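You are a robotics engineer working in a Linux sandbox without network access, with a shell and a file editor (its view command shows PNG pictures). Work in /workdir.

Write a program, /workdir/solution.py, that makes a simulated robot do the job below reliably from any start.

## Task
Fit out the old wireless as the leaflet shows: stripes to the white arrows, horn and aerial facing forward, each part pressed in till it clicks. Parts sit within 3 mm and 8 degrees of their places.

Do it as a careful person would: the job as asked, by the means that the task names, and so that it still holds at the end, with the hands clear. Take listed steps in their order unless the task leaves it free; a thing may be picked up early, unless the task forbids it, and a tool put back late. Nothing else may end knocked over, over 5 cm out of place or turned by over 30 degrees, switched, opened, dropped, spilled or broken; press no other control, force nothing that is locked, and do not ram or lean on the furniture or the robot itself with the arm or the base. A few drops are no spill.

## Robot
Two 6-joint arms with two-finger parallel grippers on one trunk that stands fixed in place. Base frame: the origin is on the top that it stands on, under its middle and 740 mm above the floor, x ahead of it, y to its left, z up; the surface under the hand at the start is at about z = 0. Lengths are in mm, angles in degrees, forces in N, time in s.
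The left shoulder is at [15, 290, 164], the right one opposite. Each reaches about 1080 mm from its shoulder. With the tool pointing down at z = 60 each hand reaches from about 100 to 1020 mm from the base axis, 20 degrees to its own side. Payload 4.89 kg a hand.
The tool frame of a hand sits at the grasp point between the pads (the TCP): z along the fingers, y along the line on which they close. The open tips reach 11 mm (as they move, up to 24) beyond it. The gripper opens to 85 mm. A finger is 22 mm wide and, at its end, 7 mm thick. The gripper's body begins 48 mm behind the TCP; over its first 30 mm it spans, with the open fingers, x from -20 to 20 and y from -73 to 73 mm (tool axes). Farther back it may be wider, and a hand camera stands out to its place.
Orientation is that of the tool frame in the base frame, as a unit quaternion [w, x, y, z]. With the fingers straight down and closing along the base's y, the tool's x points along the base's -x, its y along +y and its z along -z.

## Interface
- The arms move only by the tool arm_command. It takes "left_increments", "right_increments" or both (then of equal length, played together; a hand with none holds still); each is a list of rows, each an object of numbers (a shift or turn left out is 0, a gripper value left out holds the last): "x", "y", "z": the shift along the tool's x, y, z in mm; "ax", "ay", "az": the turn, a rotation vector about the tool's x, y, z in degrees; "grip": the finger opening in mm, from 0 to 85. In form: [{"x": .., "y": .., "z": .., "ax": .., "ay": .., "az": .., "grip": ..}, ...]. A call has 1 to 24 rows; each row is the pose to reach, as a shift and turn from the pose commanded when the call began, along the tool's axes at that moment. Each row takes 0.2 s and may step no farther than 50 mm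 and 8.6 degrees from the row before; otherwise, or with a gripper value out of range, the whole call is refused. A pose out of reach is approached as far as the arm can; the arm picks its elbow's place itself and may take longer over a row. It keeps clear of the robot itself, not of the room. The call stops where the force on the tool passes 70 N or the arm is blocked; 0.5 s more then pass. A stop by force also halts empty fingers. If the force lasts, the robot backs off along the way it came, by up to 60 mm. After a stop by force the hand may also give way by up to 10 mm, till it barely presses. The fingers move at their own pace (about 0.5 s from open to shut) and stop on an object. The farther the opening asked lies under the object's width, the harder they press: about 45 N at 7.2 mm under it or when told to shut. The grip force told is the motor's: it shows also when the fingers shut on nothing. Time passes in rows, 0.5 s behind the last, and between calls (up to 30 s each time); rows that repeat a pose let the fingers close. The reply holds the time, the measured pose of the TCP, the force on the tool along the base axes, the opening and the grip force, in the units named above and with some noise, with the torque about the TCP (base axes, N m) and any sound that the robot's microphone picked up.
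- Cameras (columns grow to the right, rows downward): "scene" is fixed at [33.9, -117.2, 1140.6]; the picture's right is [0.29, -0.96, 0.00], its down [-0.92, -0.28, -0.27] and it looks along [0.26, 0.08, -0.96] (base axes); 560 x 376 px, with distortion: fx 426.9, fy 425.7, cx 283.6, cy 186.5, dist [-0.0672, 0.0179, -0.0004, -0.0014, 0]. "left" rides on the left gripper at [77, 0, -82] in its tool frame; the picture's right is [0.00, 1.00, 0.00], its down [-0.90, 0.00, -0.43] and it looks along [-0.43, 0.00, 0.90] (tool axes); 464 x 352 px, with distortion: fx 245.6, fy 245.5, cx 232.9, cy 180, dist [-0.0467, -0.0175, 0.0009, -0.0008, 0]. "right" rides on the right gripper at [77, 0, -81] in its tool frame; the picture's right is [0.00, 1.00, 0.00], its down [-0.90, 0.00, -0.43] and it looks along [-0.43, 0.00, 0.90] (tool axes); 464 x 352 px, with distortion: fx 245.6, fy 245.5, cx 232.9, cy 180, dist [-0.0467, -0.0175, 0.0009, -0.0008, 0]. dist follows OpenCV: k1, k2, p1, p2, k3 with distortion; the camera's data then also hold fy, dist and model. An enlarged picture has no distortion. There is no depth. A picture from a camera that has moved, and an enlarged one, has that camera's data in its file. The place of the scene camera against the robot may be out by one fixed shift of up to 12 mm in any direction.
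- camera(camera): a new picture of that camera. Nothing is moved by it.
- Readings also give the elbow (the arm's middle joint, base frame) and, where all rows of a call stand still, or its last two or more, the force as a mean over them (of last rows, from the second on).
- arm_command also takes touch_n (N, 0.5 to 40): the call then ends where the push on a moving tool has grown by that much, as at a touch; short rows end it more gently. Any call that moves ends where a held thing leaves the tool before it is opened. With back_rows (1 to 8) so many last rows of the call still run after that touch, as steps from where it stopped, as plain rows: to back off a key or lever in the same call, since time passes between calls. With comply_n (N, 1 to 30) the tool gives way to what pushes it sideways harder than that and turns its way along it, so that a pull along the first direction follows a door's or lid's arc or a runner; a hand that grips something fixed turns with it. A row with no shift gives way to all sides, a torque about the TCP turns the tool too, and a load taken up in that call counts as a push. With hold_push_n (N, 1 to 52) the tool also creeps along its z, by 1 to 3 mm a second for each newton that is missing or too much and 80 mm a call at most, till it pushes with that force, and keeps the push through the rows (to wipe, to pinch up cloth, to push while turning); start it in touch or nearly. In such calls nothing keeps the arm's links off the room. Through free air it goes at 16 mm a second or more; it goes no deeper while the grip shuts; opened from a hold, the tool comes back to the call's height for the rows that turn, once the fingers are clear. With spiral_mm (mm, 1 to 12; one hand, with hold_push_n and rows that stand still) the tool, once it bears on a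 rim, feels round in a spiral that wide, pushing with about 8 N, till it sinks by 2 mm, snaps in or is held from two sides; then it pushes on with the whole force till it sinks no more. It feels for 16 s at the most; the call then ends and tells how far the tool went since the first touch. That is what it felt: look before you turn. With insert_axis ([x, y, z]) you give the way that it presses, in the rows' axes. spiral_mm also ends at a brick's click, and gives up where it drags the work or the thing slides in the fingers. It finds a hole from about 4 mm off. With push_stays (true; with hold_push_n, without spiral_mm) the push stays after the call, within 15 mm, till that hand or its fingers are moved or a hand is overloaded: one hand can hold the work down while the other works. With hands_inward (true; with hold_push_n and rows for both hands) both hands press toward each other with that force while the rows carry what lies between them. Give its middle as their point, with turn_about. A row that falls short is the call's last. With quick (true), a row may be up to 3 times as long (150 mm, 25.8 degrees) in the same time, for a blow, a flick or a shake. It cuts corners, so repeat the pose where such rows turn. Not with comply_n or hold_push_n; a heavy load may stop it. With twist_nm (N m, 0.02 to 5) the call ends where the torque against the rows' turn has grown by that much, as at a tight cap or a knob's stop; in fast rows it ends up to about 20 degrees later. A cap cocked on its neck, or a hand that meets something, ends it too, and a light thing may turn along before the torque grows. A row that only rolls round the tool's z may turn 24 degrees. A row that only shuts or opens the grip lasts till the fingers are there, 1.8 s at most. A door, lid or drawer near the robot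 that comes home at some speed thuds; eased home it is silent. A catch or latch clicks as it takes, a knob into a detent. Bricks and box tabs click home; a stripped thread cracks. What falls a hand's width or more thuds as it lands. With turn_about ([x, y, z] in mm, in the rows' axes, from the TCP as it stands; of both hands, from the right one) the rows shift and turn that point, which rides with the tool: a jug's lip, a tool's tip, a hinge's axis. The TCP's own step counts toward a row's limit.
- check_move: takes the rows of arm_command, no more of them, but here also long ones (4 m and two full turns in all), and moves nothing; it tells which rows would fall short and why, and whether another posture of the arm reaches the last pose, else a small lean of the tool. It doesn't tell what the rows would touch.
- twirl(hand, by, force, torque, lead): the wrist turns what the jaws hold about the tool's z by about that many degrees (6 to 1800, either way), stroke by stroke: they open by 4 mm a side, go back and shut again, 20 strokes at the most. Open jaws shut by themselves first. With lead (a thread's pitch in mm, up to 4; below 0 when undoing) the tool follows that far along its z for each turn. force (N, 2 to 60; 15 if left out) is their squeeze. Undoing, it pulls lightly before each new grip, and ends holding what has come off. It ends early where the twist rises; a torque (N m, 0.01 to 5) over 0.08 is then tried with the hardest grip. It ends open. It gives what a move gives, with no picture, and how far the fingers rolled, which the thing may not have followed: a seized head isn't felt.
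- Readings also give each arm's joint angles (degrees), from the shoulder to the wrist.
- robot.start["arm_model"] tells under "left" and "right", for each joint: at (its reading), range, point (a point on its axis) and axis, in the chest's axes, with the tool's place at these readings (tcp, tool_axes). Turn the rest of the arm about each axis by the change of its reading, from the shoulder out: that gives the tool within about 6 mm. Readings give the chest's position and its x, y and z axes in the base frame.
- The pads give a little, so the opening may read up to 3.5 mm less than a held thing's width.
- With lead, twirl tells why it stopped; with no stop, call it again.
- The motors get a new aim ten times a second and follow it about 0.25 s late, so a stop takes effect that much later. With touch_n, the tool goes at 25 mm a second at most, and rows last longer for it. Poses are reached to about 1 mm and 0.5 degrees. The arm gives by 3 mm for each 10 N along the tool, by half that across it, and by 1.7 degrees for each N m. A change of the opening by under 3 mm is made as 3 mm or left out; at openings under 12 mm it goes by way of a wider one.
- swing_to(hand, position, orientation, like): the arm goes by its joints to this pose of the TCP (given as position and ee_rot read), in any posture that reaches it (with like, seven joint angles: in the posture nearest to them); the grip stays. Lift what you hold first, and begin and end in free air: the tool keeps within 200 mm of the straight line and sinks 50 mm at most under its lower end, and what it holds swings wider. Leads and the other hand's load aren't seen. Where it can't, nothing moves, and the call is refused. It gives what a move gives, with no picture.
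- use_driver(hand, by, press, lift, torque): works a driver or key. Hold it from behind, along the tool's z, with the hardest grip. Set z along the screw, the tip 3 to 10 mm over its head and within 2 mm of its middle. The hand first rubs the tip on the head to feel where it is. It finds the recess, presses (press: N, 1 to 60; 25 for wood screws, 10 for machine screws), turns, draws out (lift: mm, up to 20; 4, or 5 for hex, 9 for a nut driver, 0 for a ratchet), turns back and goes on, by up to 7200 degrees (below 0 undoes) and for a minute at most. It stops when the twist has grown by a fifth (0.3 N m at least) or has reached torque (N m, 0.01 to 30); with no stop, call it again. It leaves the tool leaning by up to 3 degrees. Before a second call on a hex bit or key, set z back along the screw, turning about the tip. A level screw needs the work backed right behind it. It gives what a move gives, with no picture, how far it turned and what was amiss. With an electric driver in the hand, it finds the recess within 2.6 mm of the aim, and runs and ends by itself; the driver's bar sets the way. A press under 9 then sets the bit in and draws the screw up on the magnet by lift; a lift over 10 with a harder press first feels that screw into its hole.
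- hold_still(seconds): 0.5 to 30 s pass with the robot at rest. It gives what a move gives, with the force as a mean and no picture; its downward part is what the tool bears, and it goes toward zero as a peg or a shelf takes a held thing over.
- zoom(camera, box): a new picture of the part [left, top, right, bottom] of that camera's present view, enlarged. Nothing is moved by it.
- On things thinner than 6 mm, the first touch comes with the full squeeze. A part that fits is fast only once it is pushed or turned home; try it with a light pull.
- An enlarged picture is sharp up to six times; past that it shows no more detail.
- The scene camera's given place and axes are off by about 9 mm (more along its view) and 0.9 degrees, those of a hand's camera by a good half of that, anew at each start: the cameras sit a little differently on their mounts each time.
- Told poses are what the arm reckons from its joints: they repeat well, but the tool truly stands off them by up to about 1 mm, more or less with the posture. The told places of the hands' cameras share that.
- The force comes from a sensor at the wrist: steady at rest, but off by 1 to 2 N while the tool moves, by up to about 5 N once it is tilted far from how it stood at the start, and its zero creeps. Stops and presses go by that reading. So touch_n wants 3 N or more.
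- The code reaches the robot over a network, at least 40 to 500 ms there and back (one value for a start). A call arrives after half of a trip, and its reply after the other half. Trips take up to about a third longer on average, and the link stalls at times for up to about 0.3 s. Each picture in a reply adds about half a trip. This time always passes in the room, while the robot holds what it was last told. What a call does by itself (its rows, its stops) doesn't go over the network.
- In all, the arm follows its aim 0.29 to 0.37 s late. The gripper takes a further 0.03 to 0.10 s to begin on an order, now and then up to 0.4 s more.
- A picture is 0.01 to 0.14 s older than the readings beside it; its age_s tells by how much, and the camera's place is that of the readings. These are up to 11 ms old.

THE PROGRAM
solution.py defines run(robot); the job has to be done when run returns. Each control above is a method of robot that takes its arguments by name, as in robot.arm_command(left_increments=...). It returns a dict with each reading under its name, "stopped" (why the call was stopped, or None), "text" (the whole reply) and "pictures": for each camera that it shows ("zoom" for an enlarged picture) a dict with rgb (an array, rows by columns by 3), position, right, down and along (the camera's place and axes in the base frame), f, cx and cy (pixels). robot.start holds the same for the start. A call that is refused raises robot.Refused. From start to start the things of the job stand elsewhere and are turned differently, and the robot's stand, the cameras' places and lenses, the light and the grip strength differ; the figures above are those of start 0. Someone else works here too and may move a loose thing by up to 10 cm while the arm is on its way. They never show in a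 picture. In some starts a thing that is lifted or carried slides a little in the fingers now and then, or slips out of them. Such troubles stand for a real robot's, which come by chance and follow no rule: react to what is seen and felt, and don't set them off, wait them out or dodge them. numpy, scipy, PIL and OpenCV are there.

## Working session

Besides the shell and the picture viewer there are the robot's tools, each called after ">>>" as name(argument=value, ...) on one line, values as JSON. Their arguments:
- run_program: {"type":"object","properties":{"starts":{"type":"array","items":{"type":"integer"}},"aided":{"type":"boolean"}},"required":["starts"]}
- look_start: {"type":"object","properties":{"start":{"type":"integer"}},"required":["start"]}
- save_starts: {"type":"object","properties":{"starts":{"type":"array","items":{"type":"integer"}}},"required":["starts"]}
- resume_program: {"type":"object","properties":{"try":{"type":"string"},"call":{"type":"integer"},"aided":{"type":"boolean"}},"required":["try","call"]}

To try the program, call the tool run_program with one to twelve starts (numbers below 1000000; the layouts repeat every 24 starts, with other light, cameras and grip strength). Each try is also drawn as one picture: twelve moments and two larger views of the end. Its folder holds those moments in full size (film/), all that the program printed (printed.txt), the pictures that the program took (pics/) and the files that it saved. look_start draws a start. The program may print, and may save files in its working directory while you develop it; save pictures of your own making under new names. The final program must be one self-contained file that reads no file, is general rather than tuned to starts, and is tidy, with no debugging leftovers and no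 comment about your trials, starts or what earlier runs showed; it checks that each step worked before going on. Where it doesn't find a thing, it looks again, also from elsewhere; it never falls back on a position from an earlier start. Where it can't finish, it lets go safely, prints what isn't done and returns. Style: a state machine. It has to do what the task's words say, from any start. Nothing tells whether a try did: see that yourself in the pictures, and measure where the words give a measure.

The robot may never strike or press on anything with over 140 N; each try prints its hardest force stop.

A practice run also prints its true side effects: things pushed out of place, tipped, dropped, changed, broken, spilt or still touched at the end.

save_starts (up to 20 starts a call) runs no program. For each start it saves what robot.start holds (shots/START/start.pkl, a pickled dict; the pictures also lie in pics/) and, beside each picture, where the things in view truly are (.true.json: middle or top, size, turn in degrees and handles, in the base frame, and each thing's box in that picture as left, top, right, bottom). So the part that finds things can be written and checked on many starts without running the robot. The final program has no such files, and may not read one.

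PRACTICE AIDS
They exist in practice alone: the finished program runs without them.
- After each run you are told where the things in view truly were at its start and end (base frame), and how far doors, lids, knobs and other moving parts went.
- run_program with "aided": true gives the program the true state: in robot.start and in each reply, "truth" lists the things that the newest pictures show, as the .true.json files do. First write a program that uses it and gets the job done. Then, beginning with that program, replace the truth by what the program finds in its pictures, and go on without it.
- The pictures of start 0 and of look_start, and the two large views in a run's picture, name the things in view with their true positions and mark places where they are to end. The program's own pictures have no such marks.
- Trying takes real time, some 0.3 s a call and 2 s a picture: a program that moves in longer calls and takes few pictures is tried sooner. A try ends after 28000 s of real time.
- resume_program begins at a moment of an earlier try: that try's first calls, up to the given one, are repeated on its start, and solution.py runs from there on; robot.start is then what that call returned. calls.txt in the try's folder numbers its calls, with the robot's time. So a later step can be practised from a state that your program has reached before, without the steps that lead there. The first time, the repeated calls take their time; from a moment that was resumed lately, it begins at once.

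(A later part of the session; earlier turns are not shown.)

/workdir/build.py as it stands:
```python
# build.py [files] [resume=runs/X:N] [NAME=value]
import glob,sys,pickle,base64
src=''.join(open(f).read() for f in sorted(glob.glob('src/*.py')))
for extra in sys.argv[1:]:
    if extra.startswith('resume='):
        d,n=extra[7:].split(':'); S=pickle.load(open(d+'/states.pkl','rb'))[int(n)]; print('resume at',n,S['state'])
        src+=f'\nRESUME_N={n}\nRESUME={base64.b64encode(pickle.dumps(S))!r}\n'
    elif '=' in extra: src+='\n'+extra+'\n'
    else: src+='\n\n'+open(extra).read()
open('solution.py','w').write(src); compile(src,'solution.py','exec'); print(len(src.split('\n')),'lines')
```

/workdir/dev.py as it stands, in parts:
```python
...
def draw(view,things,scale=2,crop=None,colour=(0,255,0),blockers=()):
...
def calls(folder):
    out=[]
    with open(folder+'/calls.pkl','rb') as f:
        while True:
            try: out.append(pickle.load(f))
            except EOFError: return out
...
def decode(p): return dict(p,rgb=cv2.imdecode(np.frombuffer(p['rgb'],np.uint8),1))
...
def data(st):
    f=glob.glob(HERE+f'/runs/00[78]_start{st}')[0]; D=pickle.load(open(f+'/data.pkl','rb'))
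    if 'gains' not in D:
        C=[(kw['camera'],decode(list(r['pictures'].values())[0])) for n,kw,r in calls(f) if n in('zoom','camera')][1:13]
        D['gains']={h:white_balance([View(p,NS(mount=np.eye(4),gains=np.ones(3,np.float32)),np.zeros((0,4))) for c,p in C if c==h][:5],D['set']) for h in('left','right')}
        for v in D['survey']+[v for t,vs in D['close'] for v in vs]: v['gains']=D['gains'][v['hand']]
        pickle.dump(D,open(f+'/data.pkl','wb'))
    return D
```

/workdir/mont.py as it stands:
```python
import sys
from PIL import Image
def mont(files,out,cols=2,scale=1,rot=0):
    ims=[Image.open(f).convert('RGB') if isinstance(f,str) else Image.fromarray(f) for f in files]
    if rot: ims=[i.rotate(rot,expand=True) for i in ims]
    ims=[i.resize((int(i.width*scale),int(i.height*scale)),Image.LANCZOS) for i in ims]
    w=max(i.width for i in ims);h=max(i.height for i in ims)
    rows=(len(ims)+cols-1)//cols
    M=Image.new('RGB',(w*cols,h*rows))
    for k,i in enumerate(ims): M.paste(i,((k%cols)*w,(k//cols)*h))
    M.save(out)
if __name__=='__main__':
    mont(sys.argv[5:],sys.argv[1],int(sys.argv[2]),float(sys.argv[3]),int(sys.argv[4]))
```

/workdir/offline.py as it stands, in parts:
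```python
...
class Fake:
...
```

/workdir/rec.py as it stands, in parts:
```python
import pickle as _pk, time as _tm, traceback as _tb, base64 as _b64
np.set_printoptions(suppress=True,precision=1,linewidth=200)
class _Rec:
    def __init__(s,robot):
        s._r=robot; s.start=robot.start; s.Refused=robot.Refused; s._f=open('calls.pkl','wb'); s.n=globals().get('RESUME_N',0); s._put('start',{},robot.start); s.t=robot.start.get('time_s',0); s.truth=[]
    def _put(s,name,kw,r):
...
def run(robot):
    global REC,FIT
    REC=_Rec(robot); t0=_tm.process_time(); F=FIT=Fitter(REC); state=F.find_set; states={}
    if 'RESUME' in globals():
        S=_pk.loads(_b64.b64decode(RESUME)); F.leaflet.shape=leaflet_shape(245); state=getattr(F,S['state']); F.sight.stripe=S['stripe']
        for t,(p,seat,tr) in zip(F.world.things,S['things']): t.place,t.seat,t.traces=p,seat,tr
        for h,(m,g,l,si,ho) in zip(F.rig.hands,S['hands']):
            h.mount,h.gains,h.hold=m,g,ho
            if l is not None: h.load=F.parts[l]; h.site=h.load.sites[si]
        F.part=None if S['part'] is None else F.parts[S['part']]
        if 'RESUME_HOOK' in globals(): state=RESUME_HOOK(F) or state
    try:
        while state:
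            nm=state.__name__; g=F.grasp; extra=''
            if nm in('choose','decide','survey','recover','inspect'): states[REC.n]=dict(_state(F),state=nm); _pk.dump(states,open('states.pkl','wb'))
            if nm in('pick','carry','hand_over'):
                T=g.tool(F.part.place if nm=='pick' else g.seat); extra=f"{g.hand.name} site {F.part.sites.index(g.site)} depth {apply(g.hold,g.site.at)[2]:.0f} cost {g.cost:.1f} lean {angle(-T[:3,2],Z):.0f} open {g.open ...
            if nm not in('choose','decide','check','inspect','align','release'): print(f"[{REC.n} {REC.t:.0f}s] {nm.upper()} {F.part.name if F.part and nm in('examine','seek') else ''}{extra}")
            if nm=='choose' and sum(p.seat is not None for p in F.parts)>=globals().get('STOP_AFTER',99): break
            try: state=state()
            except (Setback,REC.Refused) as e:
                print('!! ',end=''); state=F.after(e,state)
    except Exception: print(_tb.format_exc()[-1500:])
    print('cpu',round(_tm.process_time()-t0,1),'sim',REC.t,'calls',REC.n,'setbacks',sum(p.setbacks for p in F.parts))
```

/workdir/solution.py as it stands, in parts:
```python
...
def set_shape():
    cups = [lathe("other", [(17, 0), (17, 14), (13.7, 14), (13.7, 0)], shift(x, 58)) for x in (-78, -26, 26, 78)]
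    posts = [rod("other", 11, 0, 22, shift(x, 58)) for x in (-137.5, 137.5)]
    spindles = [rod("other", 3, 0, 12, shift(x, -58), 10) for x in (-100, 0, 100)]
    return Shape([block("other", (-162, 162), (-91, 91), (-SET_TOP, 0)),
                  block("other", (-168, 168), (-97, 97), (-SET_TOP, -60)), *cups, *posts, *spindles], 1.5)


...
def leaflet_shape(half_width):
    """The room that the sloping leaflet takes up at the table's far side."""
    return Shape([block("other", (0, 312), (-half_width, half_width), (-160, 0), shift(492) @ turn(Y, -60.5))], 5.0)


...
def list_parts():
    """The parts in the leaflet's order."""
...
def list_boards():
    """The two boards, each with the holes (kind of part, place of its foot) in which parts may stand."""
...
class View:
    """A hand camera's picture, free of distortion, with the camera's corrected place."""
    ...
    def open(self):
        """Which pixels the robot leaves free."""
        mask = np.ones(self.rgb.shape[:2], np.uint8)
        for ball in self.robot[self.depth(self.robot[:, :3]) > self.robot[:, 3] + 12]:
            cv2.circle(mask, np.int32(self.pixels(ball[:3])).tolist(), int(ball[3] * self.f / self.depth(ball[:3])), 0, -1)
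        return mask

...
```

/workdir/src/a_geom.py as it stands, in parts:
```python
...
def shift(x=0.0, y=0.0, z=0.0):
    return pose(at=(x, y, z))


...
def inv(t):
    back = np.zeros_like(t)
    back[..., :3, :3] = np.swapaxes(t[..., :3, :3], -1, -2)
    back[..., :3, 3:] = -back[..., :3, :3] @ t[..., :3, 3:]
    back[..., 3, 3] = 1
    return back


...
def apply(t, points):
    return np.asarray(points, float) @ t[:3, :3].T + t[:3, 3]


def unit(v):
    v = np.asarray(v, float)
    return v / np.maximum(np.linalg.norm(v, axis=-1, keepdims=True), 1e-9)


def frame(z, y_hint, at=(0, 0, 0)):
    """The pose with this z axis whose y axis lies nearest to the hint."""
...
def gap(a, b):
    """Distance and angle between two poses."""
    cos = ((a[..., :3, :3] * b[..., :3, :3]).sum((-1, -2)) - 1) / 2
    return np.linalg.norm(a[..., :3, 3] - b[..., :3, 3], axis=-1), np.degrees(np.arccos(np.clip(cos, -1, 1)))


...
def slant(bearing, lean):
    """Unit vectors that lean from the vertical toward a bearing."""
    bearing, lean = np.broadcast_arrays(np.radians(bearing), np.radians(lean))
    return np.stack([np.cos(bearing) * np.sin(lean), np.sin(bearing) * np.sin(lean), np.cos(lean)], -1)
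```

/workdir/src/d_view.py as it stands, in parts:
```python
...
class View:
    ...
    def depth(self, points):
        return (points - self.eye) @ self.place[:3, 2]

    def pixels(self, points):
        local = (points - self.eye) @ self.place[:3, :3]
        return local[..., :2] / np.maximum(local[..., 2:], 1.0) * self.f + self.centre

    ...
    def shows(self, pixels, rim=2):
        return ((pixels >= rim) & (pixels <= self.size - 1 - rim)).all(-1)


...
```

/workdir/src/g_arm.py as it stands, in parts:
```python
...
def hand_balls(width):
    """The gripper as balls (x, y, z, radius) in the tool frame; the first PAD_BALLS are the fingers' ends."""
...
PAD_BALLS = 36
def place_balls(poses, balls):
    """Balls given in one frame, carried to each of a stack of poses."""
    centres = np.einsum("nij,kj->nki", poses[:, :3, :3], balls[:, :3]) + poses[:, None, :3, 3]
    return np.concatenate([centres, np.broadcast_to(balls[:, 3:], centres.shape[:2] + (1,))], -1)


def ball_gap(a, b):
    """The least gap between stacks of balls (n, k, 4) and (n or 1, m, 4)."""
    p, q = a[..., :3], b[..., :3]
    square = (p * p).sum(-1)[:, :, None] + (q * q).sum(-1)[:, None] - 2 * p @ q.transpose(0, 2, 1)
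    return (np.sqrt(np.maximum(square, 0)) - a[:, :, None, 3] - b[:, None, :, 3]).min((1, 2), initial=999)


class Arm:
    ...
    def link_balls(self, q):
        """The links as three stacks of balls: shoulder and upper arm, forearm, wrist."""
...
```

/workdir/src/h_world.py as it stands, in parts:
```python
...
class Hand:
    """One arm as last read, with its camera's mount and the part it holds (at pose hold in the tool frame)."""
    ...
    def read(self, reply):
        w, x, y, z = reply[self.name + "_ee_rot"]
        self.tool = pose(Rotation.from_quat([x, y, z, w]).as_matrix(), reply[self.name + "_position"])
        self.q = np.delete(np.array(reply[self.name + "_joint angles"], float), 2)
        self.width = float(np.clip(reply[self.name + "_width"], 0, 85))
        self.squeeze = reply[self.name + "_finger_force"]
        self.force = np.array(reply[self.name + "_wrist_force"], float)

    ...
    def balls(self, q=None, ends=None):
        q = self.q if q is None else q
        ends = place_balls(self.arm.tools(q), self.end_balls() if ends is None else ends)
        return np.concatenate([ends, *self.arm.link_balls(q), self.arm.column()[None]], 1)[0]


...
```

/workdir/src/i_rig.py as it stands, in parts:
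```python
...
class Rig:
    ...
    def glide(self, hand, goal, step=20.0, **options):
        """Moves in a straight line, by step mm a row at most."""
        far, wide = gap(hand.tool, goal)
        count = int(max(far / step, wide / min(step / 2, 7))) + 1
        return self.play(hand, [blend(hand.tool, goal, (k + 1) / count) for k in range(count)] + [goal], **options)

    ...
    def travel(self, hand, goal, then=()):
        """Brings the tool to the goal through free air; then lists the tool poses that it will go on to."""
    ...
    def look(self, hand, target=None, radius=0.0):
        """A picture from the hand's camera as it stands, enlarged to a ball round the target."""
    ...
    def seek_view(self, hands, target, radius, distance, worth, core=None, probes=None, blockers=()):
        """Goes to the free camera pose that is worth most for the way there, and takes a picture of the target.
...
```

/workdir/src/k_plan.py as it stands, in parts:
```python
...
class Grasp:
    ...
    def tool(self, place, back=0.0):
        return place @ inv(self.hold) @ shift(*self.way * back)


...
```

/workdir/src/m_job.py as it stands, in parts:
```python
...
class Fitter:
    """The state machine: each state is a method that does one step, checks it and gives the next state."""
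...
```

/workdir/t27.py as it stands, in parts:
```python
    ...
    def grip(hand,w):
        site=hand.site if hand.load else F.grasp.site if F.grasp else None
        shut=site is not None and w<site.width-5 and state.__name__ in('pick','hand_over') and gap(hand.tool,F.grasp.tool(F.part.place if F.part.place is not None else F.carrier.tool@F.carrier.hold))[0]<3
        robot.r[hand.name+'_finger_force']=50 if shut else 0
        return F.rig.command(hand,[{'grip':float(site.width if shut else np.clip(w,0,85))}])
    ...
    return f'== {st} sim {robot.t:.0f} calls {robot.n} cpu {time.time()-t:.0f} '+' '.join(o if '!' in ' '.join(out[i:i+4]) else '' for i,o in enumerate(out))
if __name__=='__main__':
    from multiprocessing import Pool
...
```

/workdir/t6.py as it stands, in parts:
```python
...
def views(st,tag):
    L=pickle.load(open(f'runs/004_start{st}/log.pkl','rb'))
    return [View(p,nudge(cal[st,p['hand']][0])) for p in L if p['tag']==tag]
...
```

```bash
cd /workdir && cat > ev.py <<'E'
# events of a run: load(folder) -> list; views(e) rebuilds View objects; show(folder, [n...])
from dev import *
_C={}
def load(folder):
    out=[]
    with open(folder+'/events.pkl','rb') as f:
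        while True:
            try: out.append(pickle.load(f))
            except EOFError: return out
def getcalls(folder):
    if folder not in _C: _C[folder]=calls(folder)
    return _C[folder]
def base(folder):
    for l in open(folder+'/solution.py'):
        if l.startswith('RESUME_N='): return int(l[9:])
    return 0
def evviews(folder,e):
    C=getcalls(folder); out=[]; b=base(folder)
    for d in e['views']:
        p=decode(list(C[d['n']-b][2]['pictures'].values())[0]); v=View(p,NS(name=d['hand'],mount=np.eye(4),gains=d['gains']),d['robot']); v.place=d['place']; v.eye=v.place[:3,3]; v.n=d['n']; out.append(v)
    return out
PARTS={p.name:p for p in list_parts()}
SHAPES={**{n:p.shape for n,p in PARTS.items()},**{b.name:b.shape for b in list_boards()},'set':set_shape(),'leaflet':leaflet_shape(245)}
def others(e): return [(SHAPES[n],p) for n,p in e['others']]
def truth(folder,n,kind,near):
    C=getcalls(folder); k=n-base(folder)
    while k>=0 and not C[k][2].get('truth'): k-=1
    T=[t for t in C[k][2].get('truth',[]) if kind in t['name'] and 'board' not in t['name'] and 'centre' in t]
    return min(T,key=lambda t:np.linalg.norm(near-t['centre'])) if T else None
def show(folder,ns,out='o.png',size=320,cols=4,which='after'):
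    ims=[]
    for e in load(folder):
        if e['n'] in ns and (e['name']!='stripe'):
            for v in evviews(folder,e):
                im=draw(v,[(PARTS[e['part']].shape,e[which])],2,size,blockers=others(e)); cv2.putText(im,f"{e['n']} {v.hand.name[0]} q{e['q']:.2f}",(3,14),0,.5,(255,255,0),1); ims.append(im)
    sheet(ims,out,cols)
def sheet(ims,out='o.png',cols=4):
    while len(ims)%cols: ims.append(0*ims[0])
    cv2.imwrite(out,np.vstack([np.hstack(ims[i:i+cols]) for i in range(0,len(ims),cols)])[...,::-1])
if __name__=='__main__': show('runs/'+sys.argv[1],list(map(int,sys.argv[2:])))
E
export OMP_NUM_THREADS=1 OPENBLAS_NUM_THREADS=1; python ev.py 012_start0 144 190 284 292 383 391 398 401
```

```text
(no output)
```

View /workdir/o.png

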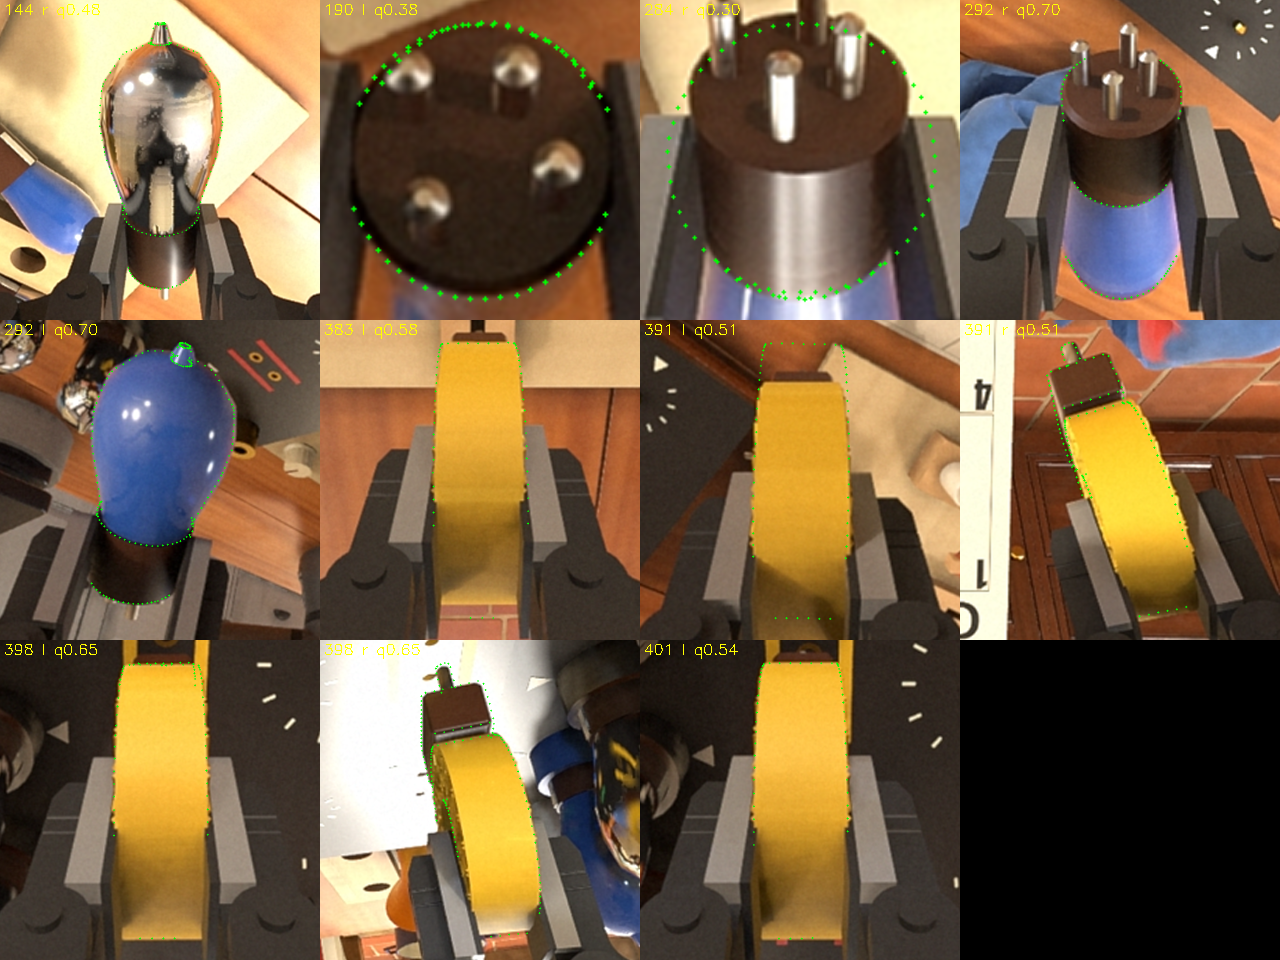

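```bash
cd /workdir && grep -n -A9 "EXAMINE red coil" runs/012_start0/printed.txt | cut -c1-150 | sed -n 12,50p; echo; grep -n -A6 "EXAMINE small" runs/012_start1/printed.txt | cut -c1-150 | head -14; python - <<'E'
import pickle
for s in (0,1,2): print(s,[(n,S['state'][:3]) for n,S in pickle.load(open(f'runs/012_start{s}/states.pkl','rb')).items() if S['state']=='choose'])
E
```

```text
272:[644 1417s] EXAMINE red coil
273-   [648] study red coil q0.74 at [ 374. -154.   20.] err[-0.3 -1.3 -0.2] tilt 91/91 yaw 17/17
274-[648 1425s] PICK left site 1 depth 20 cost 5.7 lean 1 open 61 w 20.0
275-   [651] last look d[ 0.3 -0.2  0. ] r[-0.3 -0.2  0.1] err[ 0.  -1.2 -0.5] tilt 90/91 yaw 17/17
276-     [653] stop:  touch [[-0.6, -0.9, -0.8]]
277-!! red coil: the fingers did not get hold of it
278-[654 1439s] RECOVER 
279:[655 1440s] EXAMINE red coil
280-   [659] study red coil q0.77 at [ 374. -154.   20.] err[-0.2 -1.4  0.2] tilt 90/91 yaw 16/17
281-[659 1450s] PICK left site 1 depth 20 cost 7.8 lean 1 open 54 w 61.6
282-   [662] last look d[ 0.1 -0.5  0.3] r[-0.2  0.   0.2] err[-0.1 -1.6 -0.3] tilt 90/91 yaw 16/17
283-     [664] stop:  touch [[-0.1, -1.0, -0.1]]
284-!! red coil: the fingers did not get hold of it
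285-[665 1464s] RECOVER 
286:[666 1465s] EXAMINE red coil
287-   [670] study red coil q0.78 at [ 374. -154.   20.] err[-0.2 -1.3 -0.1] tilt 90/91 yaw 16/17
288-[670 1474s] PICK left site 1 depth 20 cost 8.4 lean 15 open 54 w 53.6
289-   [673] last look d[ 0.2 -0.5  0.1] r[-0.2 -0.1  0.1] err[ 0.  -1.3 -0.6] tilt 89/91 yaw 16/17
290-     [675] stop:  touch [[-0.3, -1.7, 0.0]]
291-!! red coil: the fingers did not get hold of it
292-[676 1490s] RECOVER 
293:[677 1491s] EXAMINE red coil
294-   [682] study red coil q0.70 at [ 374. -155.   20.] err[-0.2 -1.6 -0.1] tilt 91/91 yaw 17/17
295-[682 1505s] PICK left site 1 depth 20 cost 9.5 lean 1 open 54 w 53.6
296-   [685] last look d[ 0.1 -0.4  0. ] r[-0.5 -0.1 -0.1] err[-0.1 -1.6 -0.5] tilt 90/91 yaw 17/17
297-     [687] stop:  touch [[-0.1, -0.3, 0.3]]
298-!! red coil: the fingers did not get hold of it
299-[688 1519s] RECOVER 
300:[689 1520s] EXAMINE red coil
301-   [693] study red coil q0.79 at [ 374. -154.   20.] err[-0.3 -1.4  0.2] tilt 90/91 yaw 16/17
302-[693 1530s] PICK left site 1 depth 20 cost 11.4 lean 1 open 54 w 53.6
303-   [696] last look d[ 0.2 -0.8  0. ] r[-0.1 -0.   0.3] err[-0.1 -1.4 -0.7] tilt 90/91 yaw 16/17
304-     [698] stop:  touch [[0.2, -0.3, 0.4]]
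305-!! red coil: the fingers did not get hold of it
306-[699 1544s] RECOVER 
307:[700 1545s] EXAMINE red coil
308-   [704] study red coil q0.78 at [ 374. -154.   20.] err[-0.2 -1.4 -0.3] tilt 90/91 yaw 16/17
309-[704 1555s] PICK left site 1 depth 20 cost 12.9 lean 1 open 54 w 53.6
310-   [707] last look d[-0.  -1.   0.4] r[-0.2 -0.1  0.2] err[-0.2 -1.8 -1.3] tilt 89/91 yaw 16/17

178:[441 1039s] EXAMINE small knob
179-   [446] study small knob q0.57 at [ 408. -274.   23.] err[-0.6 -0.5  0.4] tilt 1/0 yaw 161/162
180-[446 1050s] PUSH 
181-!! small knob: the fingers have no room round it
182-[446 1050s] RECOVER 
183:[447 1052s] EXAMINE small knob
184-   [451] study small knob q0.63 at [ 408. -274.   23.] err[-0.6 -0.5 -0.3] tilt 1/0 yaw 162/162
185-[451 1062s] PUSH 
186-!! small knob: the fingers have no room round it
187-[451 1062s] RECOVER 
188-[452 1064s] EXAMINE large knob
189-   [457] study large knob q0.57 at [ 181. -354.   23.] err[-0.2  0.3  0.3] tilt 0/0 yaw 96/96
--
194:[472 1097s] EXAMINE small knob
0 [(127, 'cho'), (170, 'cho'), (227, 'cho'), (261, 'cho'), (354, 'cho'), (368, 'cho'), (620, 'cho'), (644, 'cho'), (655, 'cho'), (666, 'cho'), (677, 'cho'), (689, 'cho'), (700, 'cho'), (711, 'cho'), (716, 'cho'), (727, 'cho')]
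1 [(78, 'cho'), (129, 'cho'), (146, 'cho'), (204, 'cho'), (263, 'cho'), (312, 'cho'), (372, 'cho'), (397, 'cho'), (421, 'cho'), (441, 'cho'), (447, 'cho'), (452, 'cho'), (472, 'cho'), (478, 'cho'), (483, 'cho'), (503, 'cho'), (509, 'cho'), (514, 'cho'), (528, 'cho'), (534, 'cho'), (539, 'cho'), (566, 'cho'), (573, 'cho'), (578, 'cho'), (583, 'cho'), (588, 'cho'), (593, 'cho'), (598, 'cho'), (603, 'cho'), (608, 'cho'), (613, 'cho'), (618, 'cho')]
2 [(120, 'cho'), (152, 'cho'), (202, 'cho'), (250, 'cho'), (309, 'cho'), (333, 'cho')]
```

```bash
cd /workdir && export OMP_NUM_THREADS=1 OPENBLAS_NUM_THREADS=1 && cat >> ev.py <<'E'
def restore(folder,n):
    from offline import Fake
    st=int(folder.split('start')[1]); S=pickle.load(open(folder+'/states.pkl','rb'))[n]; C=getcalls(folder); robot=Fake(st%24 if st%24<12 else 0)
    robot.start=dict(C[0][2]); k=n-base(folder)
    while 'left_position' not in C[k][2]: k-=1
    robot.r=dict(C[k][2]); robot.r['pictures']={}
    if 'arm_model' not in robot.start: robot.start['arm_model']=pickle.load(open('shots/0/start.pkl','rb'))['arm_model']
    for h in robot.h.values(): h.read(robot.r)
    F=Fitter(robot); F.rig.read(robot.r); F.leaflet.shape=leaflet_shape(245)
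    for t,(p,seat,tr) in zip(F.world.things,S['things']): t.place,t.seat,t.traces=p,seat,tr
    for h,(m,g,l,si,ho) in zip(F.rig.hands,S['hands']):
        h.mount,h.gains,h.hold=m,g,ho
        if l is not None: h.load=F.parts[l]; h.site=h.load.sites[si]
    F.part=None if S['part'] is None else F.parts[S['part']]
    return F
E
python - <<'E'
s=open('/workdir/ev.py').read()
l="if __name__=='__main__': show('runs/'+sys.argv[1],list(map(int,sys.argv[2:])))\n"
open('/workdir/ev.py','w').write(s.replace(l,'')+l)
E
cat > t28.py <<'E'
from ev import *
f='runs/012_start0'; C=getcalls(f)
F=restore(f,644); p=F.parts[4]
for n in (652,653,663,664,674,675):
    h=F.rig.hands[0]; h.read(C[n][2]); print(n,C[n][0],h.tool[:3,3],h.tool[:3,1],h.width,C[n][2]['stopped'] and C[n][2]['stopped'][:150])
    if C[n][2]['stopped']:
        b=place_balls(h.tool[None],hand_balls(h.width))
        print('   ',[(t.name,round(float(t.shape.gap(t.place,b)[0]),1)) for t in F.world.things if t.place is not None and t.shape.gap(t.place,b)[0]<8])
print(p.place, F.boards[1].place)
print([t for t in C[651][2]['truth'] if 'board' in t['name'] or 'coil' in t['name']])
ims=[]
for e in load(f):
    if e['n']==648:
        for v in evviews(f,e): ims.append(draw(v,[(p.shape,e['after'])],2,420,blockers=others(e))); 
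for n in (651,662,673):
    ims.append(cv2.resize(decode(list(C[n][2]['pictures'].values())[0])['rgb'],(420,420)))
sheet(ims,'o.png',3)
E
python t28.py
```

```text
652 arm_command [ 377.6 -167.3   80.8] [0.66 0.75 0.  ] 61.6 None
653 arm_command [ 378.5 -167.9   77.1] [ 0.66  0.75 -0.  ] 61.6 stopped in row 4 (left hand): the force on the tool changed by as much as was asked; the commanded pose now lies on the row's line, as far along as th
    []
663 arm_command [ 377.3 -166.1   81.4] [ 0.82  0.58 -0.01] 53.6 None
664 arm_command [ 377.5 -166.4   76.3] [ 0.82  0.58 -0.01] 53.6 stopped in row 4 (left hand): the force on the tool changed by as much as was asked; the commanded pose now lies on the row's line, as far along as th
    []
674 arm_command [ 374.1 -161.8   80. ] [ 0.74  0.67 -0.02] 53.6 None
675 arm_command [ 374.3 -161.9   41.3] [ 0.73  0.68 -0.02] 53.6 stopped in row 10 (left hand): the force on the tool changed by as much as was asked; the commanded pose now lies on the row's line, as far along as t
    [('set', 3.5), ('coil board', 2.6), ('red coil', -0.3)]
[[   0.93    0.01    0.37  360.41]
 [   0.37   -0.01   -0.93 -118.11]
 [  -0.01    1.     -0.01   20.13]
 [   0.      0.      0.      1.  ]] [[  -0.      1.      0.    328.75]
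 [  -1.     -0.     -0.   -250.08]
 [  -0.     -0.      1.     -0.16]
 [   0.      0.      0.      1.  ]]
[{'name': 'plug-in coil', 'centre': [374.0, -153.0, 20.0], 'size': [48.0, 16.0, 73.0], 'yaw': 17.0, 'tilt': 91, 'foot_top_z': [12.0, 28.0]}, {'name': 'plug-in coil', 'centre': [353.0, 72.0, 101.0], 'size': [56.0, 16.0, 81.0], 'yaw': -100.0, 'tilt': 0, 'foot_top_z': [60.0, 141.0]}, {'name': 'plug-in coil', 'centre': [367.0, 160.0, 105.0], 'size': [64.0, 16.0, 89.0], 'yaw': 81.0, 'tilt': 0, 'foot_top_z': [60.0, 149.0]}, {'name': 'coil board', 'centre': [330.0, -250.0, 18.0], 'size': [230.0, 280.0, 36.0], 'yaw': -90.0, 'tilt': 0, 'foot_top_z': [0.0, 36.0]}]
```

View /workdir/o.png

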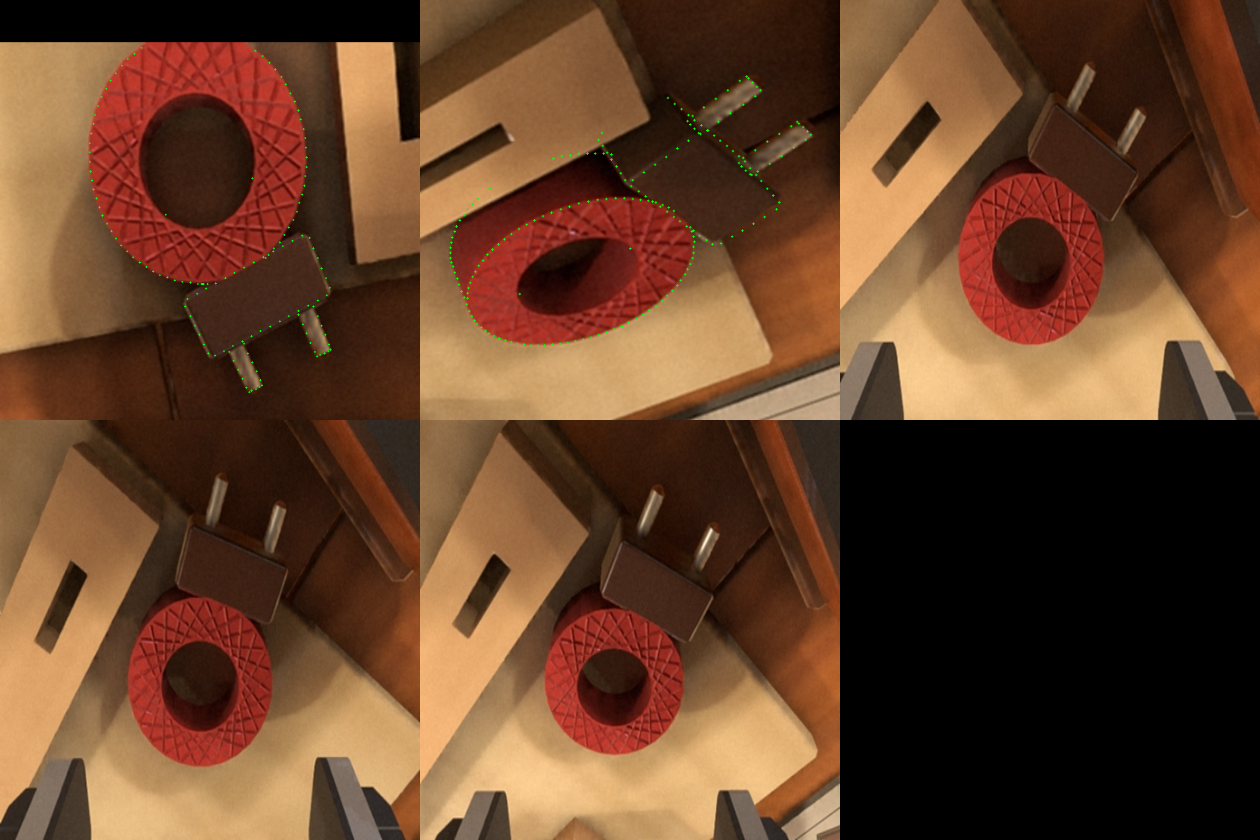

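```bash
cd /workdir && export OMP_NUM_THREADS=1 OPENBLAS_NUM_THREADS=1 && cat > t28.py <<'E'
from ev import *
f='runs/012_start0'; C=getcalls(f)
F=restore(f,644); p=F.parts[4]
print(C[653][2]['text'][:900])
for n in (653,664,675,687):
    h=F.rig.hands[0]; h.read(C[n][2]); h.other.read(C[n][2])
    b=place_balls(h.tool[None],hand_balls(h.width)); L=np.concatenate(h.arm.link_balls(h.q),1)
    print(n,h.tool[:3,3],[(t.name,round(float(t.shape.gap(t.place,b)[0]),1),round(float(t.shape.gap(t.place,L)[0]),1)) for t in F.world.things if t.place is not None and t.shape.gap(t.place,b)[0]<40],ball_gap(h.balls()[None],h.other.balls()[None]))
print(F.parts[-1].place); 
for n in range(600,730):
    for t in C[n][2].get('truth') or []:
        if 'aerial' in t['name']: print(n,t['centre'],t['yaw'],t['tilt'],t['size'],end='; ')
E
python t28.py | cut -c1-900
```

```text
time_s: 1435.7
left_position: [378.5, -167.9, 77.1]
left_ee_rot: [0.001, 0.351, 0.936, -0.001]
left_wrist_force: [-0.6, -0.9, -0.8]
left_torque: [0.12, -0.08, 0.04]
left_width: 61.6
left_finger_force: 0.1
left_joint angles: [50.0, 31.5, 0.0, 90.5, 122.0, 89.9, 8.9]
left_elbow: [197.0, 246.2, 526.0]
right_position: [320.5, -371.7, 486.6]
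right_ee_rot: [0.0, 0.505, 0.863, -0.002]
right_wrist_force: [0.9, -0.4, 0.3]
right_torque: [0.02, 0.1, -0.01]
right_width: 35.2
right_finger_force: 0.0
right_joint angles: [-19.7, -29.7, 0.0, 89.8, 60.0, 90.2, 40.9]
right_elbow: [-136.0, -342.0, 533.0]
left joints allow a turn about the tool's z of: [180.0, -160.0]
chest position: [0.0, -0.1, 163.9]
chest axes: [[1.0, 0.0, 0.0], [0.0, 1.0, 0.0], [0.0, 0.0, 1.0]]
stopped in row 4 (left hand): the force on the tool changed by as much as was asked; the commanded pose now lies on the row's line, as far along
653 [ 378.5 -167.9   77.1] [('set', 24.5, 143.8), ('coil board', 26.4, 191.7), ('red coil', 30.3, 199.9), ('aerial', 20.0, 39.6)] [153.04]
664 [ 377.5 -166.4   76.3] [('set', 28.4, 142.5), ('coil board', 23.8, 191.6), ('red coil', 27.5, 199.7), ('aerial', 21.8, 41.6)] [147.18]
675 [ 374.3 -161.9   41.3] [('set', 3.5, 93.6), ('coil board', 2.6, 150.6), ('red coil', -0.3, 157.8)] [144.86]
687 [ 378.1 -167.    76.9] [('set', 29.7, 143.6), ('coil board', 24.2, 191.8), ('red coil', 28.5, 200.0), ('aerial', 20.9, 40.8)] [146.65]
[[   0.34    0.94    0.01  429.76]
 [  -0.94    0.34   -0.   -249.16]
 [  -0.     -0.01    1.     14.44]
 [   0.      0.      0.      1.  ]]
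600 [430.0, -250.0, 110.0] -70.0 0 [96.0, 22.0, 188.0]; 601 [430.0, -250.0, 110.0] -70.0 0 [96.0, 22.0, 188.0]; 602 [430.0, -250.0, 110.0] -70.0 0 [96.0, 22.0, 188.0]; 603 [430.0, -250.0, 110.0] -70.0 0 [96.0, 22.0, 188.0]; 604 [430.0, -250.0, 110.0] -70.0 0 [96.0, 22.0, 188.0]; 605 [430.0, -250.0, 110.0] -70.0 0 [96.0, 22.0, 188.0]; 606 [430.0, -250.0, 110.0] -70.0 0 [96.0, 22.0, 188.0]; 607 [430.0, -250.0, 110.0] -70.0 0 [96.0, 22.0, 188.0]; 608 [430.0, -250.0, 110.0] -70.0 0 [96.0, 22.0, 188.0]; 609 [430.0, -250.0, 110.0] -70.0 0 [96.0, 22.0, 188.0]; 610 [430.0, -250.0, 110.0] -70.0 0 [96.0, 22.0, 188.0]; 611 [430.0, -250.0, 110.0] -70.0 0 [96.0, 22.0, 188.0]; 612 [430.0, -250.0, 110.0] -70.0 0 [96.0, 22.0, 188.0]; 613 [430.0, -250.0, 110.0] -70.0 0 [96.0, 22.0, 188.0]; 614 [430.0, -250.0, 110.0] -70.0 0 [96.0, 22.0, 188.0]; 615 [430.0, -250.0, 110.0] -70.0 0 [96.0, 22.0, 188.0]; 616 
```

```bash
cd /workdir && export OMP_NUM_THREADS=1 OPENBLAS_NUM_THREADS=1 && cat > t29.py <<'E'
from ev import *
import glob
c=[]
for f in sorted(glob.glob('runs/012_*'))+['runs/011_start0']:
    C=getcalls(f); H={n:Hand(n,C[0][2]) for n in('left','right')}
    try: S=list(pickle.load(open(f+'/states.pkl','rb')).values())[-1]; H['left'].mount=S['hands'][0][0]; H['right'].mount=S['hands'][1][0]
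    except Exception: pass
    for n,(nm,kw,r) in enumerate(C):
        if 'left_position' in r:
            for h in H.values(): h.read(r)
        if nm=='camera' and kw['camera']!='scene':
            me=H[kw['camera']]; o=H['left' if me.name=='right' else 'right']
            v=View(decode(list(r['pictures'].values())[0]),me,np.zeros((0,4))); t=apply(o.tool,(0,0,-100))
            if v.depth(t)>80 and v.shows(v.pixels(t),50): c.append((abs(unit(v.eye-t)@o.tool[:3,1])-v.depth(t)/1000,f,n,v,o.tool.copy(),o.width))
c.sort(key=lambda x:-x[0]); ims=[]
for s,f,n,v,T,w in c[:6]:
    im=cv2.resize(v.rgb,None,fx=2,fy=2,interpolation=cv2.INTER_CUBIC); im=(255*(im/255.)**.6).astype(np.uint8)
    for b in place_balls(T[None],hand_balls(w))[0][PAD_BALLS:]: cv2.circle(im,np.int32(v.pixels(b[:3])*2).tolist(),int(b[3]*v.f/v.depth(b[:3])*2),(0,255,0),1)
    u=v.pixels(apply(T,(0,0,-100)))*2; ims.append(cv2.getRectSubPix(im,(420,420),tuple(map(float,u)))); print(round(s,2),f,n)
sheet(ims,'o.png',3)
E
python t29.py
```

```text
0.74 runs/012_start2 146
0.48 runs/012_start2 277
0.1 runs/012_start1 560
-0.02 runs/012_start0 608
-0.03 runs/012_start0 588
-0.04 runs/012_start1 195
```

View /workdir/o.png

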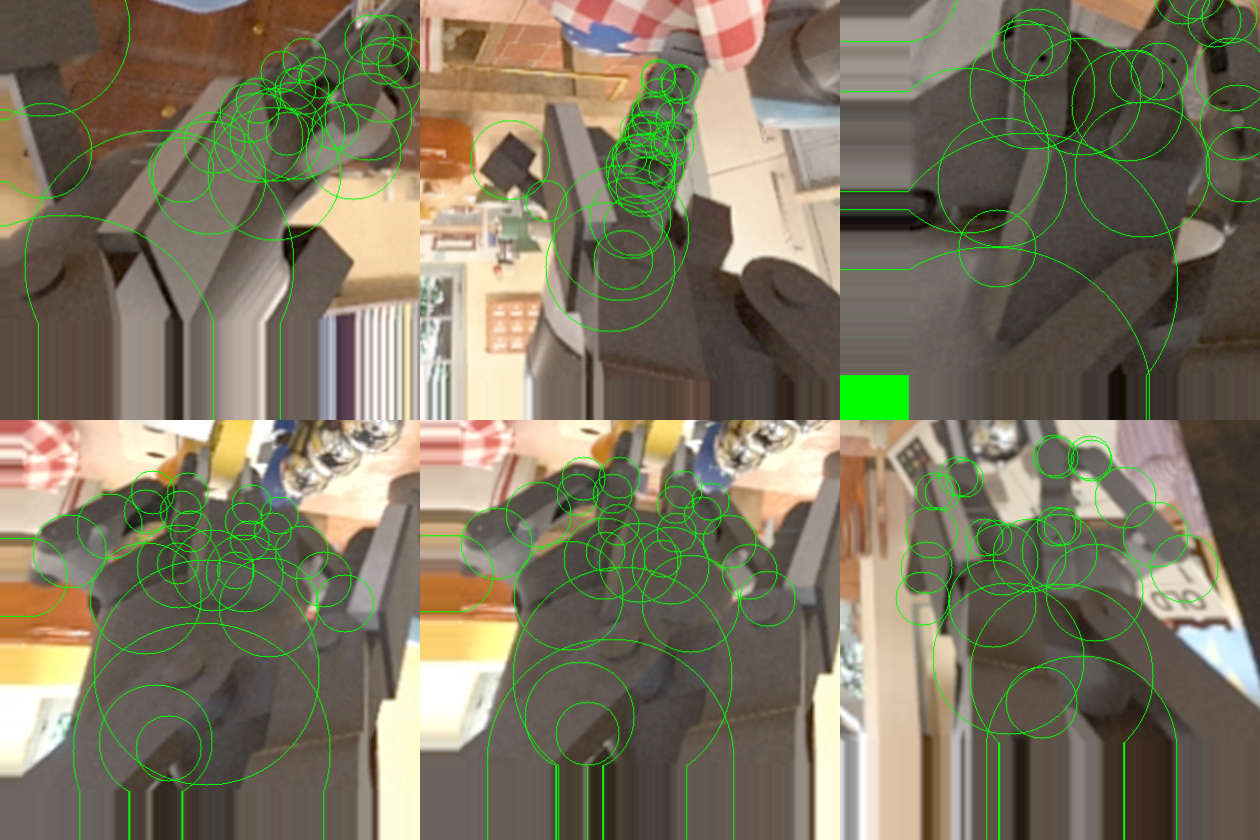

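```bash
cd /workdir && export OMP_NUM_THREADS=1 OPENBLAS_NUM_THREADS=1 && cat > t28.py <<'E'
from ev import *
f='runs/012_start0'; C=getcalls(f)
F=restore(f,644); A=F.parts[-1].place
print(C[653][2]['stopped'])
for n in (650,652,653,654,663,664,686,687,697,698,708,709):
    r=C[n][2]; h=F.rig.hands[0]; h.read(r); kw=C[n][1]
    print(n,h.tool[:3,3],r['left_wrist_force'],r['left_torque'],round(r['time_s']-C[n-1][2].get('time_s',0),1),len(kw.get('left_increments',[])),kw.get('touch_n'),r['stopped'] and apply(inv(h.tool)@A,[(48,0,144),(-48,0,144),(0,0,188)]).round().tolist())
print(C[653][1]['left_increments'][:2])
E
python t28.py | cut -c1-400; sed -n 652,654p runs/012_start0/calls.txt
```

```text
stopped in row 4 (left hand): the force on the tool changed by as much as was asked; the commanded pose now lies on the row's line, as far along as the tool got
650 [ 378.5 -166.9   94.6] [-0.6, -1.0, -0.4] [0.13, -0.09, 0.05] 3.0 10 None None
652 [ 377.6 -167.3   80.8] [0.2, -0.3, -0.1] [0.04, 0.04, 0.06] 1434.3 4 8 None
653 [ 378.5 -167.9   77.1] [-0.6, -0.9, -0.8] [0.12, -0.08, 0.04] 1.4 10 7 [[-135.0, -50.0, -81.0], [-51.0, -4.0, -81.0], [-93.0, -27.0, -125.0]]
654 [ 378.1 -167.7  132.2] [0.1, -0.6, -1.3] [0.08, 0.02, 0.03] 3.3 11 20 None
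663 [ 377.3 -166.1   81.4] [0.2, -0.7, 0.2] [0.09, 0.04, 0.03] 1458.9 4 8 None
664 [ 377.5 -166.4   76.3] [-0.1, -1.0, -0.1] [0.12, -0.03, 0.05] 1.5 10 7 [[-146.0, -18.0, -80.0], [-53.0, 7.0, -82.0], [-100.0, -5.0, -125.0]]
686 [ 377.3 -167.2   81.4] [0.2, -0.9, 0.1] [0.12, 0.01, 0.05] 1514.3 4 8 None
687 [ 378.1 -167.    76.9] [-0.1, -0.3, 0.3] [0.02, 0.0, 0.03] 1.4 10 7 [[-144.0, -19.0, -81.0], [-52.0, 7.0, -81.0], [-98.0, -6.0, -125.0]]
697 [ 378.1 -165.4   81.2] [-0.1, -0.5, -0.5] [0.06, -0.02, 0.05] 1539.3 4 8 None
698 [ 378.6 -165.8   76.4] [0.2, -0.3, 0.4] [0.01, -0.01, 0.05] 1.5 10 7 [[-145.0, -25.0, -80.0], [-53.0, 4.0, -82.0], [-99.0, -11.0, -125.0]]
708 [ 377.7 -166.3   81.1] [0.2, -0.8, -0.2] [0.12, 0.02, 0.03] 1563.7 4 8 None
709 [ 378.1 -166.7   76.5] [-0.6, -0.1, 1.1] [0.0, -0.12, 0.03] 1.4 10 7 [[-144.0, -25.0, -80.0], [-53.0, 4.0, -81.0], [-99.0, -11.0, -125.0]]
[{'x': 0.012207115137812252, 'y': 0.08152930169001138, 'z': 4.650045886682989, 'ax': 0.013942397195030631, 'ay': -0.030849093655661772, 'az': -0.0064809851600247485}, {'x': 0.02441423027573819, 'y': 0.16305860338000855, 'z': 9.300091773365978, 'ax': 0.02788479439006121, 'ay': -0.06169818731132358, 'az': -0.012961970320049384}]
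652 1434.3 s arm_command
653 1435.7 s arm_command
654 1439.0 s arm_command
```

```bash
cd /workdir && python - <<'E'
s=open('rec.py').read()
s=s.replace("np.set_printoptions(","""import builtins as _bi
_log=open('log.txt','w')
def print(*a,**k): _bi.print(*a,**k,file=_log,flush=True)
np.set_printoptions(""",1)
s=s.replace("    except Exception: print(_tb.format_exc()[-1500:])\n    print('cpu',round(_tm.process_time()-t0,1),'sim',REC.t,'calls',REC.n,'setbacks',sum(p.setbacks for p in F.parts))",
"""    except Exception: print(_tb.format_exc()); _bi.print(_tb.format_exc()[-300:])
    _bi.print('cpu',round(_tm.process_time()-t0),'sim',REC.t,'calls',REC.n,'setbacks',[p.setbacks for p in F.parts],'fitted',sum(p.seat is not None for p in F.parts))""")
s=s.replace("s.n=globals().get('RESUME_N',0)","s.n=globals().get('RESUME_N',0) if robot.start.get('time_s',0)>1 else 0")
open('rec.py','w').write(s)
s=open('ev.py').read()
s=s.replace("if l.startswith('RESUME_N='): return int(l[9:])","if l.startswith('RESUME_N='): return int(l[9:]) if getcalls(folder)[0][2].get('time_s',0)>1 else 0")
open('ev.py','w').write(s)
E
cat > x1.py <<'E'
def RESUME_HOOK(F):
    rig=F.rig; L,R=rig.hands
    def probe():
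        for k,(x,y,yaw) in enumerate(((378,-167,35),(378,-167,35),(368,-158,35),(358,-148,35))):
            T=frame(-Z,slant(yaw,90),(x,y,125)); rig.grip(L,54)
            rig.travel(L,T)
            if k==0:
                c=apply(T,(-30,0,-50)); v=rig.seek_view([R],c,120,270,lambda cams:4*np.abs(unit(cams[:,:3,3]-c)@T[:3,1]),core=110)
            rig.glide(L,shift(z=-25)@T,5,touch_n=7)
            st=rig.glide(L,shift(z=-60)@T,3,touch_n=7); _bi.print(k,L.tool[:3,3],bool(st),L.force)
            rig.look(R); rig.glide(L,T,6)
        for k in range(4):
            T=frame(-Z,slant(35+90*k,90),(400,0,260)); rig.travel(L,T); c=apply(T,(0,0,-110))
            rig.seek_view([R],c,150,300,lambda cams:-4*np.abs(unit(cams[:,:3,3]-c)[:,2])+2*np.abs(unit(cams[:,:3,3]-c)@T[:3,k%2==0 and 1 or 1]),core=140); rig.look(R)
    return probe
E
python build.py rec.py resume=runs/012_start0:127 x1.py
```

```text
resume at 127 choose
2151 lines
```

>>> run_program(starts=[0], aided=true)

```text
start 0: the program ran to its end; ended at 89 s after 44 calls; force stops 0; side effects: none; picture: runs/013_start0/film.png
truly, at the start (base frame, mm): wireless set middle [353.0, 71.0, 47.0], turned 81.0 degrees; radio valve middle [478.0, 288.0, 22.0], turned 59.0 degrees; radio valve middle [388.0, 437.0, 27.0], turned -26.0 degrees; radio valve middle [232.0, 433.0, 27.0], turned 101.0 degrees; output valve middle [302.0, 401.0, 27.0], turned -39.0 degrees; plug-in coil middle [395.0, -142.0, 20.0], turned 22.0 degrees; plug-in coil middle [330.0, -325.0, 55.0], turned -90.0 degrees; plug-in coil middle [330.0, -175.0, 58.0], turned -90.0 degrees; small knob middle [290.0, -236.0, 23.0], turned -3.0 degrees; large tuning knob middle [181.0, -324.0, 20.0], turned 120.0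 degrees; small knob middle [218.0, -160.0, 23.0], turned -106.0 degrees; loudspeaker horn middle [345.0, 306.0, 34.0], turned -89.0 degrees; frame aerial middle [430.0, -250.0, 110.0], turned -70.0 degrees; blue t-shirt middle [602.0, 96.0, 32.0], its own corners (two of the hem, then the upper outer ends) [[681.0, 100.0, 1.0], [609.0, 92.0, 1.0], [553.0, 194.0, 1.0], [657.0, 19.0, 1.0]], the middle of its top edge [518.0, 118.0, 5.0], 20% lying open; leaflet middle [596.0, -266.0, 133.0], turned -88.0 degrees; coil board middle [330.0, -250.0, 18.0], turned -90.0 degrees
truly, at the end (base frame, mm): wireless set middle [353.0, 71.0, 47.0], turned 81.0 degrees; radio valve middle [478.0, 288.0, 22.0], turned 59.0 degrees; radio valve middle [388.0, 437.0, 27.0], turned -26.0 degrees; radio valve middle [232.0, 433.0, 27.0], turned 101.0 degrees; output valve middle [302.0, 401.0, 27.0], turned -39.0 degrees; plug-in coil middle [395.0, -142.0, 20.0], turned 22.0 degrees; plug-in coil middle [330.0, -325.0, 55.0], turned -90.0 degrees; plug-in coil middle [330.0, -174.0, 58.0], turned -90.0 degrees; small knob middle [290.0, -236.0, 23.0], turned -3.0 degrees; large tuning knob middle [181.0, -324.0, 20.0], turned 120.0 degrees; small knob middle [218.0, -160.0, 23.0], turned -106.0 degrees; loudspeaker horn middle [345.0, 306.0, 34.0], turned -89.0 degrees; frame aerial middle [430.0, -250.0, 110.0], turned -70.0 degrees; blue t-shirt middle [602.0, 96.0, 32.0], its own corners (two of the hem, then the upper outer ends) [[681.0, 100.0, 1.0], [609.0, 92.0, 1.0], [553.0, 194.0, 1.0], [657.0, 19.0, 1.0]], the middle of its top edge [518.0, 118.0, 5.0], 20% lying open; coil board middle [330.0, -250.0, 18.0], turned -90.0 degrees; leaflet middle [596.0, -266.0, 133.0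], turned -88.0 degrees
0 [ 378.7 -167.9   76.9] True [0.2 0.3 0.4]
1 [ 378.6 -167.2   77.1] True [0.4 0.  0.7]
2 [ 367.7 -158.5  123.3] True [0.2 0.4 2.3]
3 [ 358.1 -148.1  123.1] True [0.5 0.7 2.1]
cpu 4 sim 88.7 calls 44 setbacks [0, 0, 0, 0, 0, 0, 0, 0, 0, 0, 0, 0] fitted 0
```

```bash
cd /workdir && export OMP_NUM_THREADS=1 OPENBLAS_NUM_THREADS=1 && cat > t29.py <<'E'
from ev import *
f='runs/013_start0'; C=getcalls(f); H={n:Hand(n,C[0][2]) for n in('left','right')}; ims=[]
S=pickle.load(open('runs/012_start0/states.pkl','rb'))[127]; H['right'].mount=S['hands'][1][0]
for n,(nm,kw,r) in enumerate(C):
    if 'left_position' in r:
        for h in H.values(): h.read(r)
    if nm=='camera':
        o=H['left']; v=View(decode(list(r['pictures'].values())[0]),H['right'],np.zeros((0,4)))
        im=cv2.resize(v.rgb,None,fx=1.4,fy=1.4,interpolation=cv2.INTER_CUBIC); im=(255*(im/255.)**.7).astype(np.uint8)
        for b in place_balls(o.tool[None],hand_balls(o.width))[0][-5:]: cv2.circle(im,np.int32(v.pixels(b[:3])*1.4).tolist(),int(b[3]*v.f/v.depth(b[:3])*1.4),(0,255,0),1)
        ims.append(im); print(n,apply(inv(o.tool),v.eye))
sheet([ims[i] for i in (0,4,5,6)],'o.png',2)
E
python t29.py
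```

```text
7 [ -52.87  248.36 -317.11]
12 [ -52.    249.95 -315.65]
18 [ -65.34  253.58 -269.84]
24 [ -79.3   255.14 -270.39]
30 [ 190.17 -275.9  -262.55]
35 [  27.   -333.96 -260.69]
39 [ 141.58  305.41 -260.74]
44 [ -30.33  333.54 -262.02]
```

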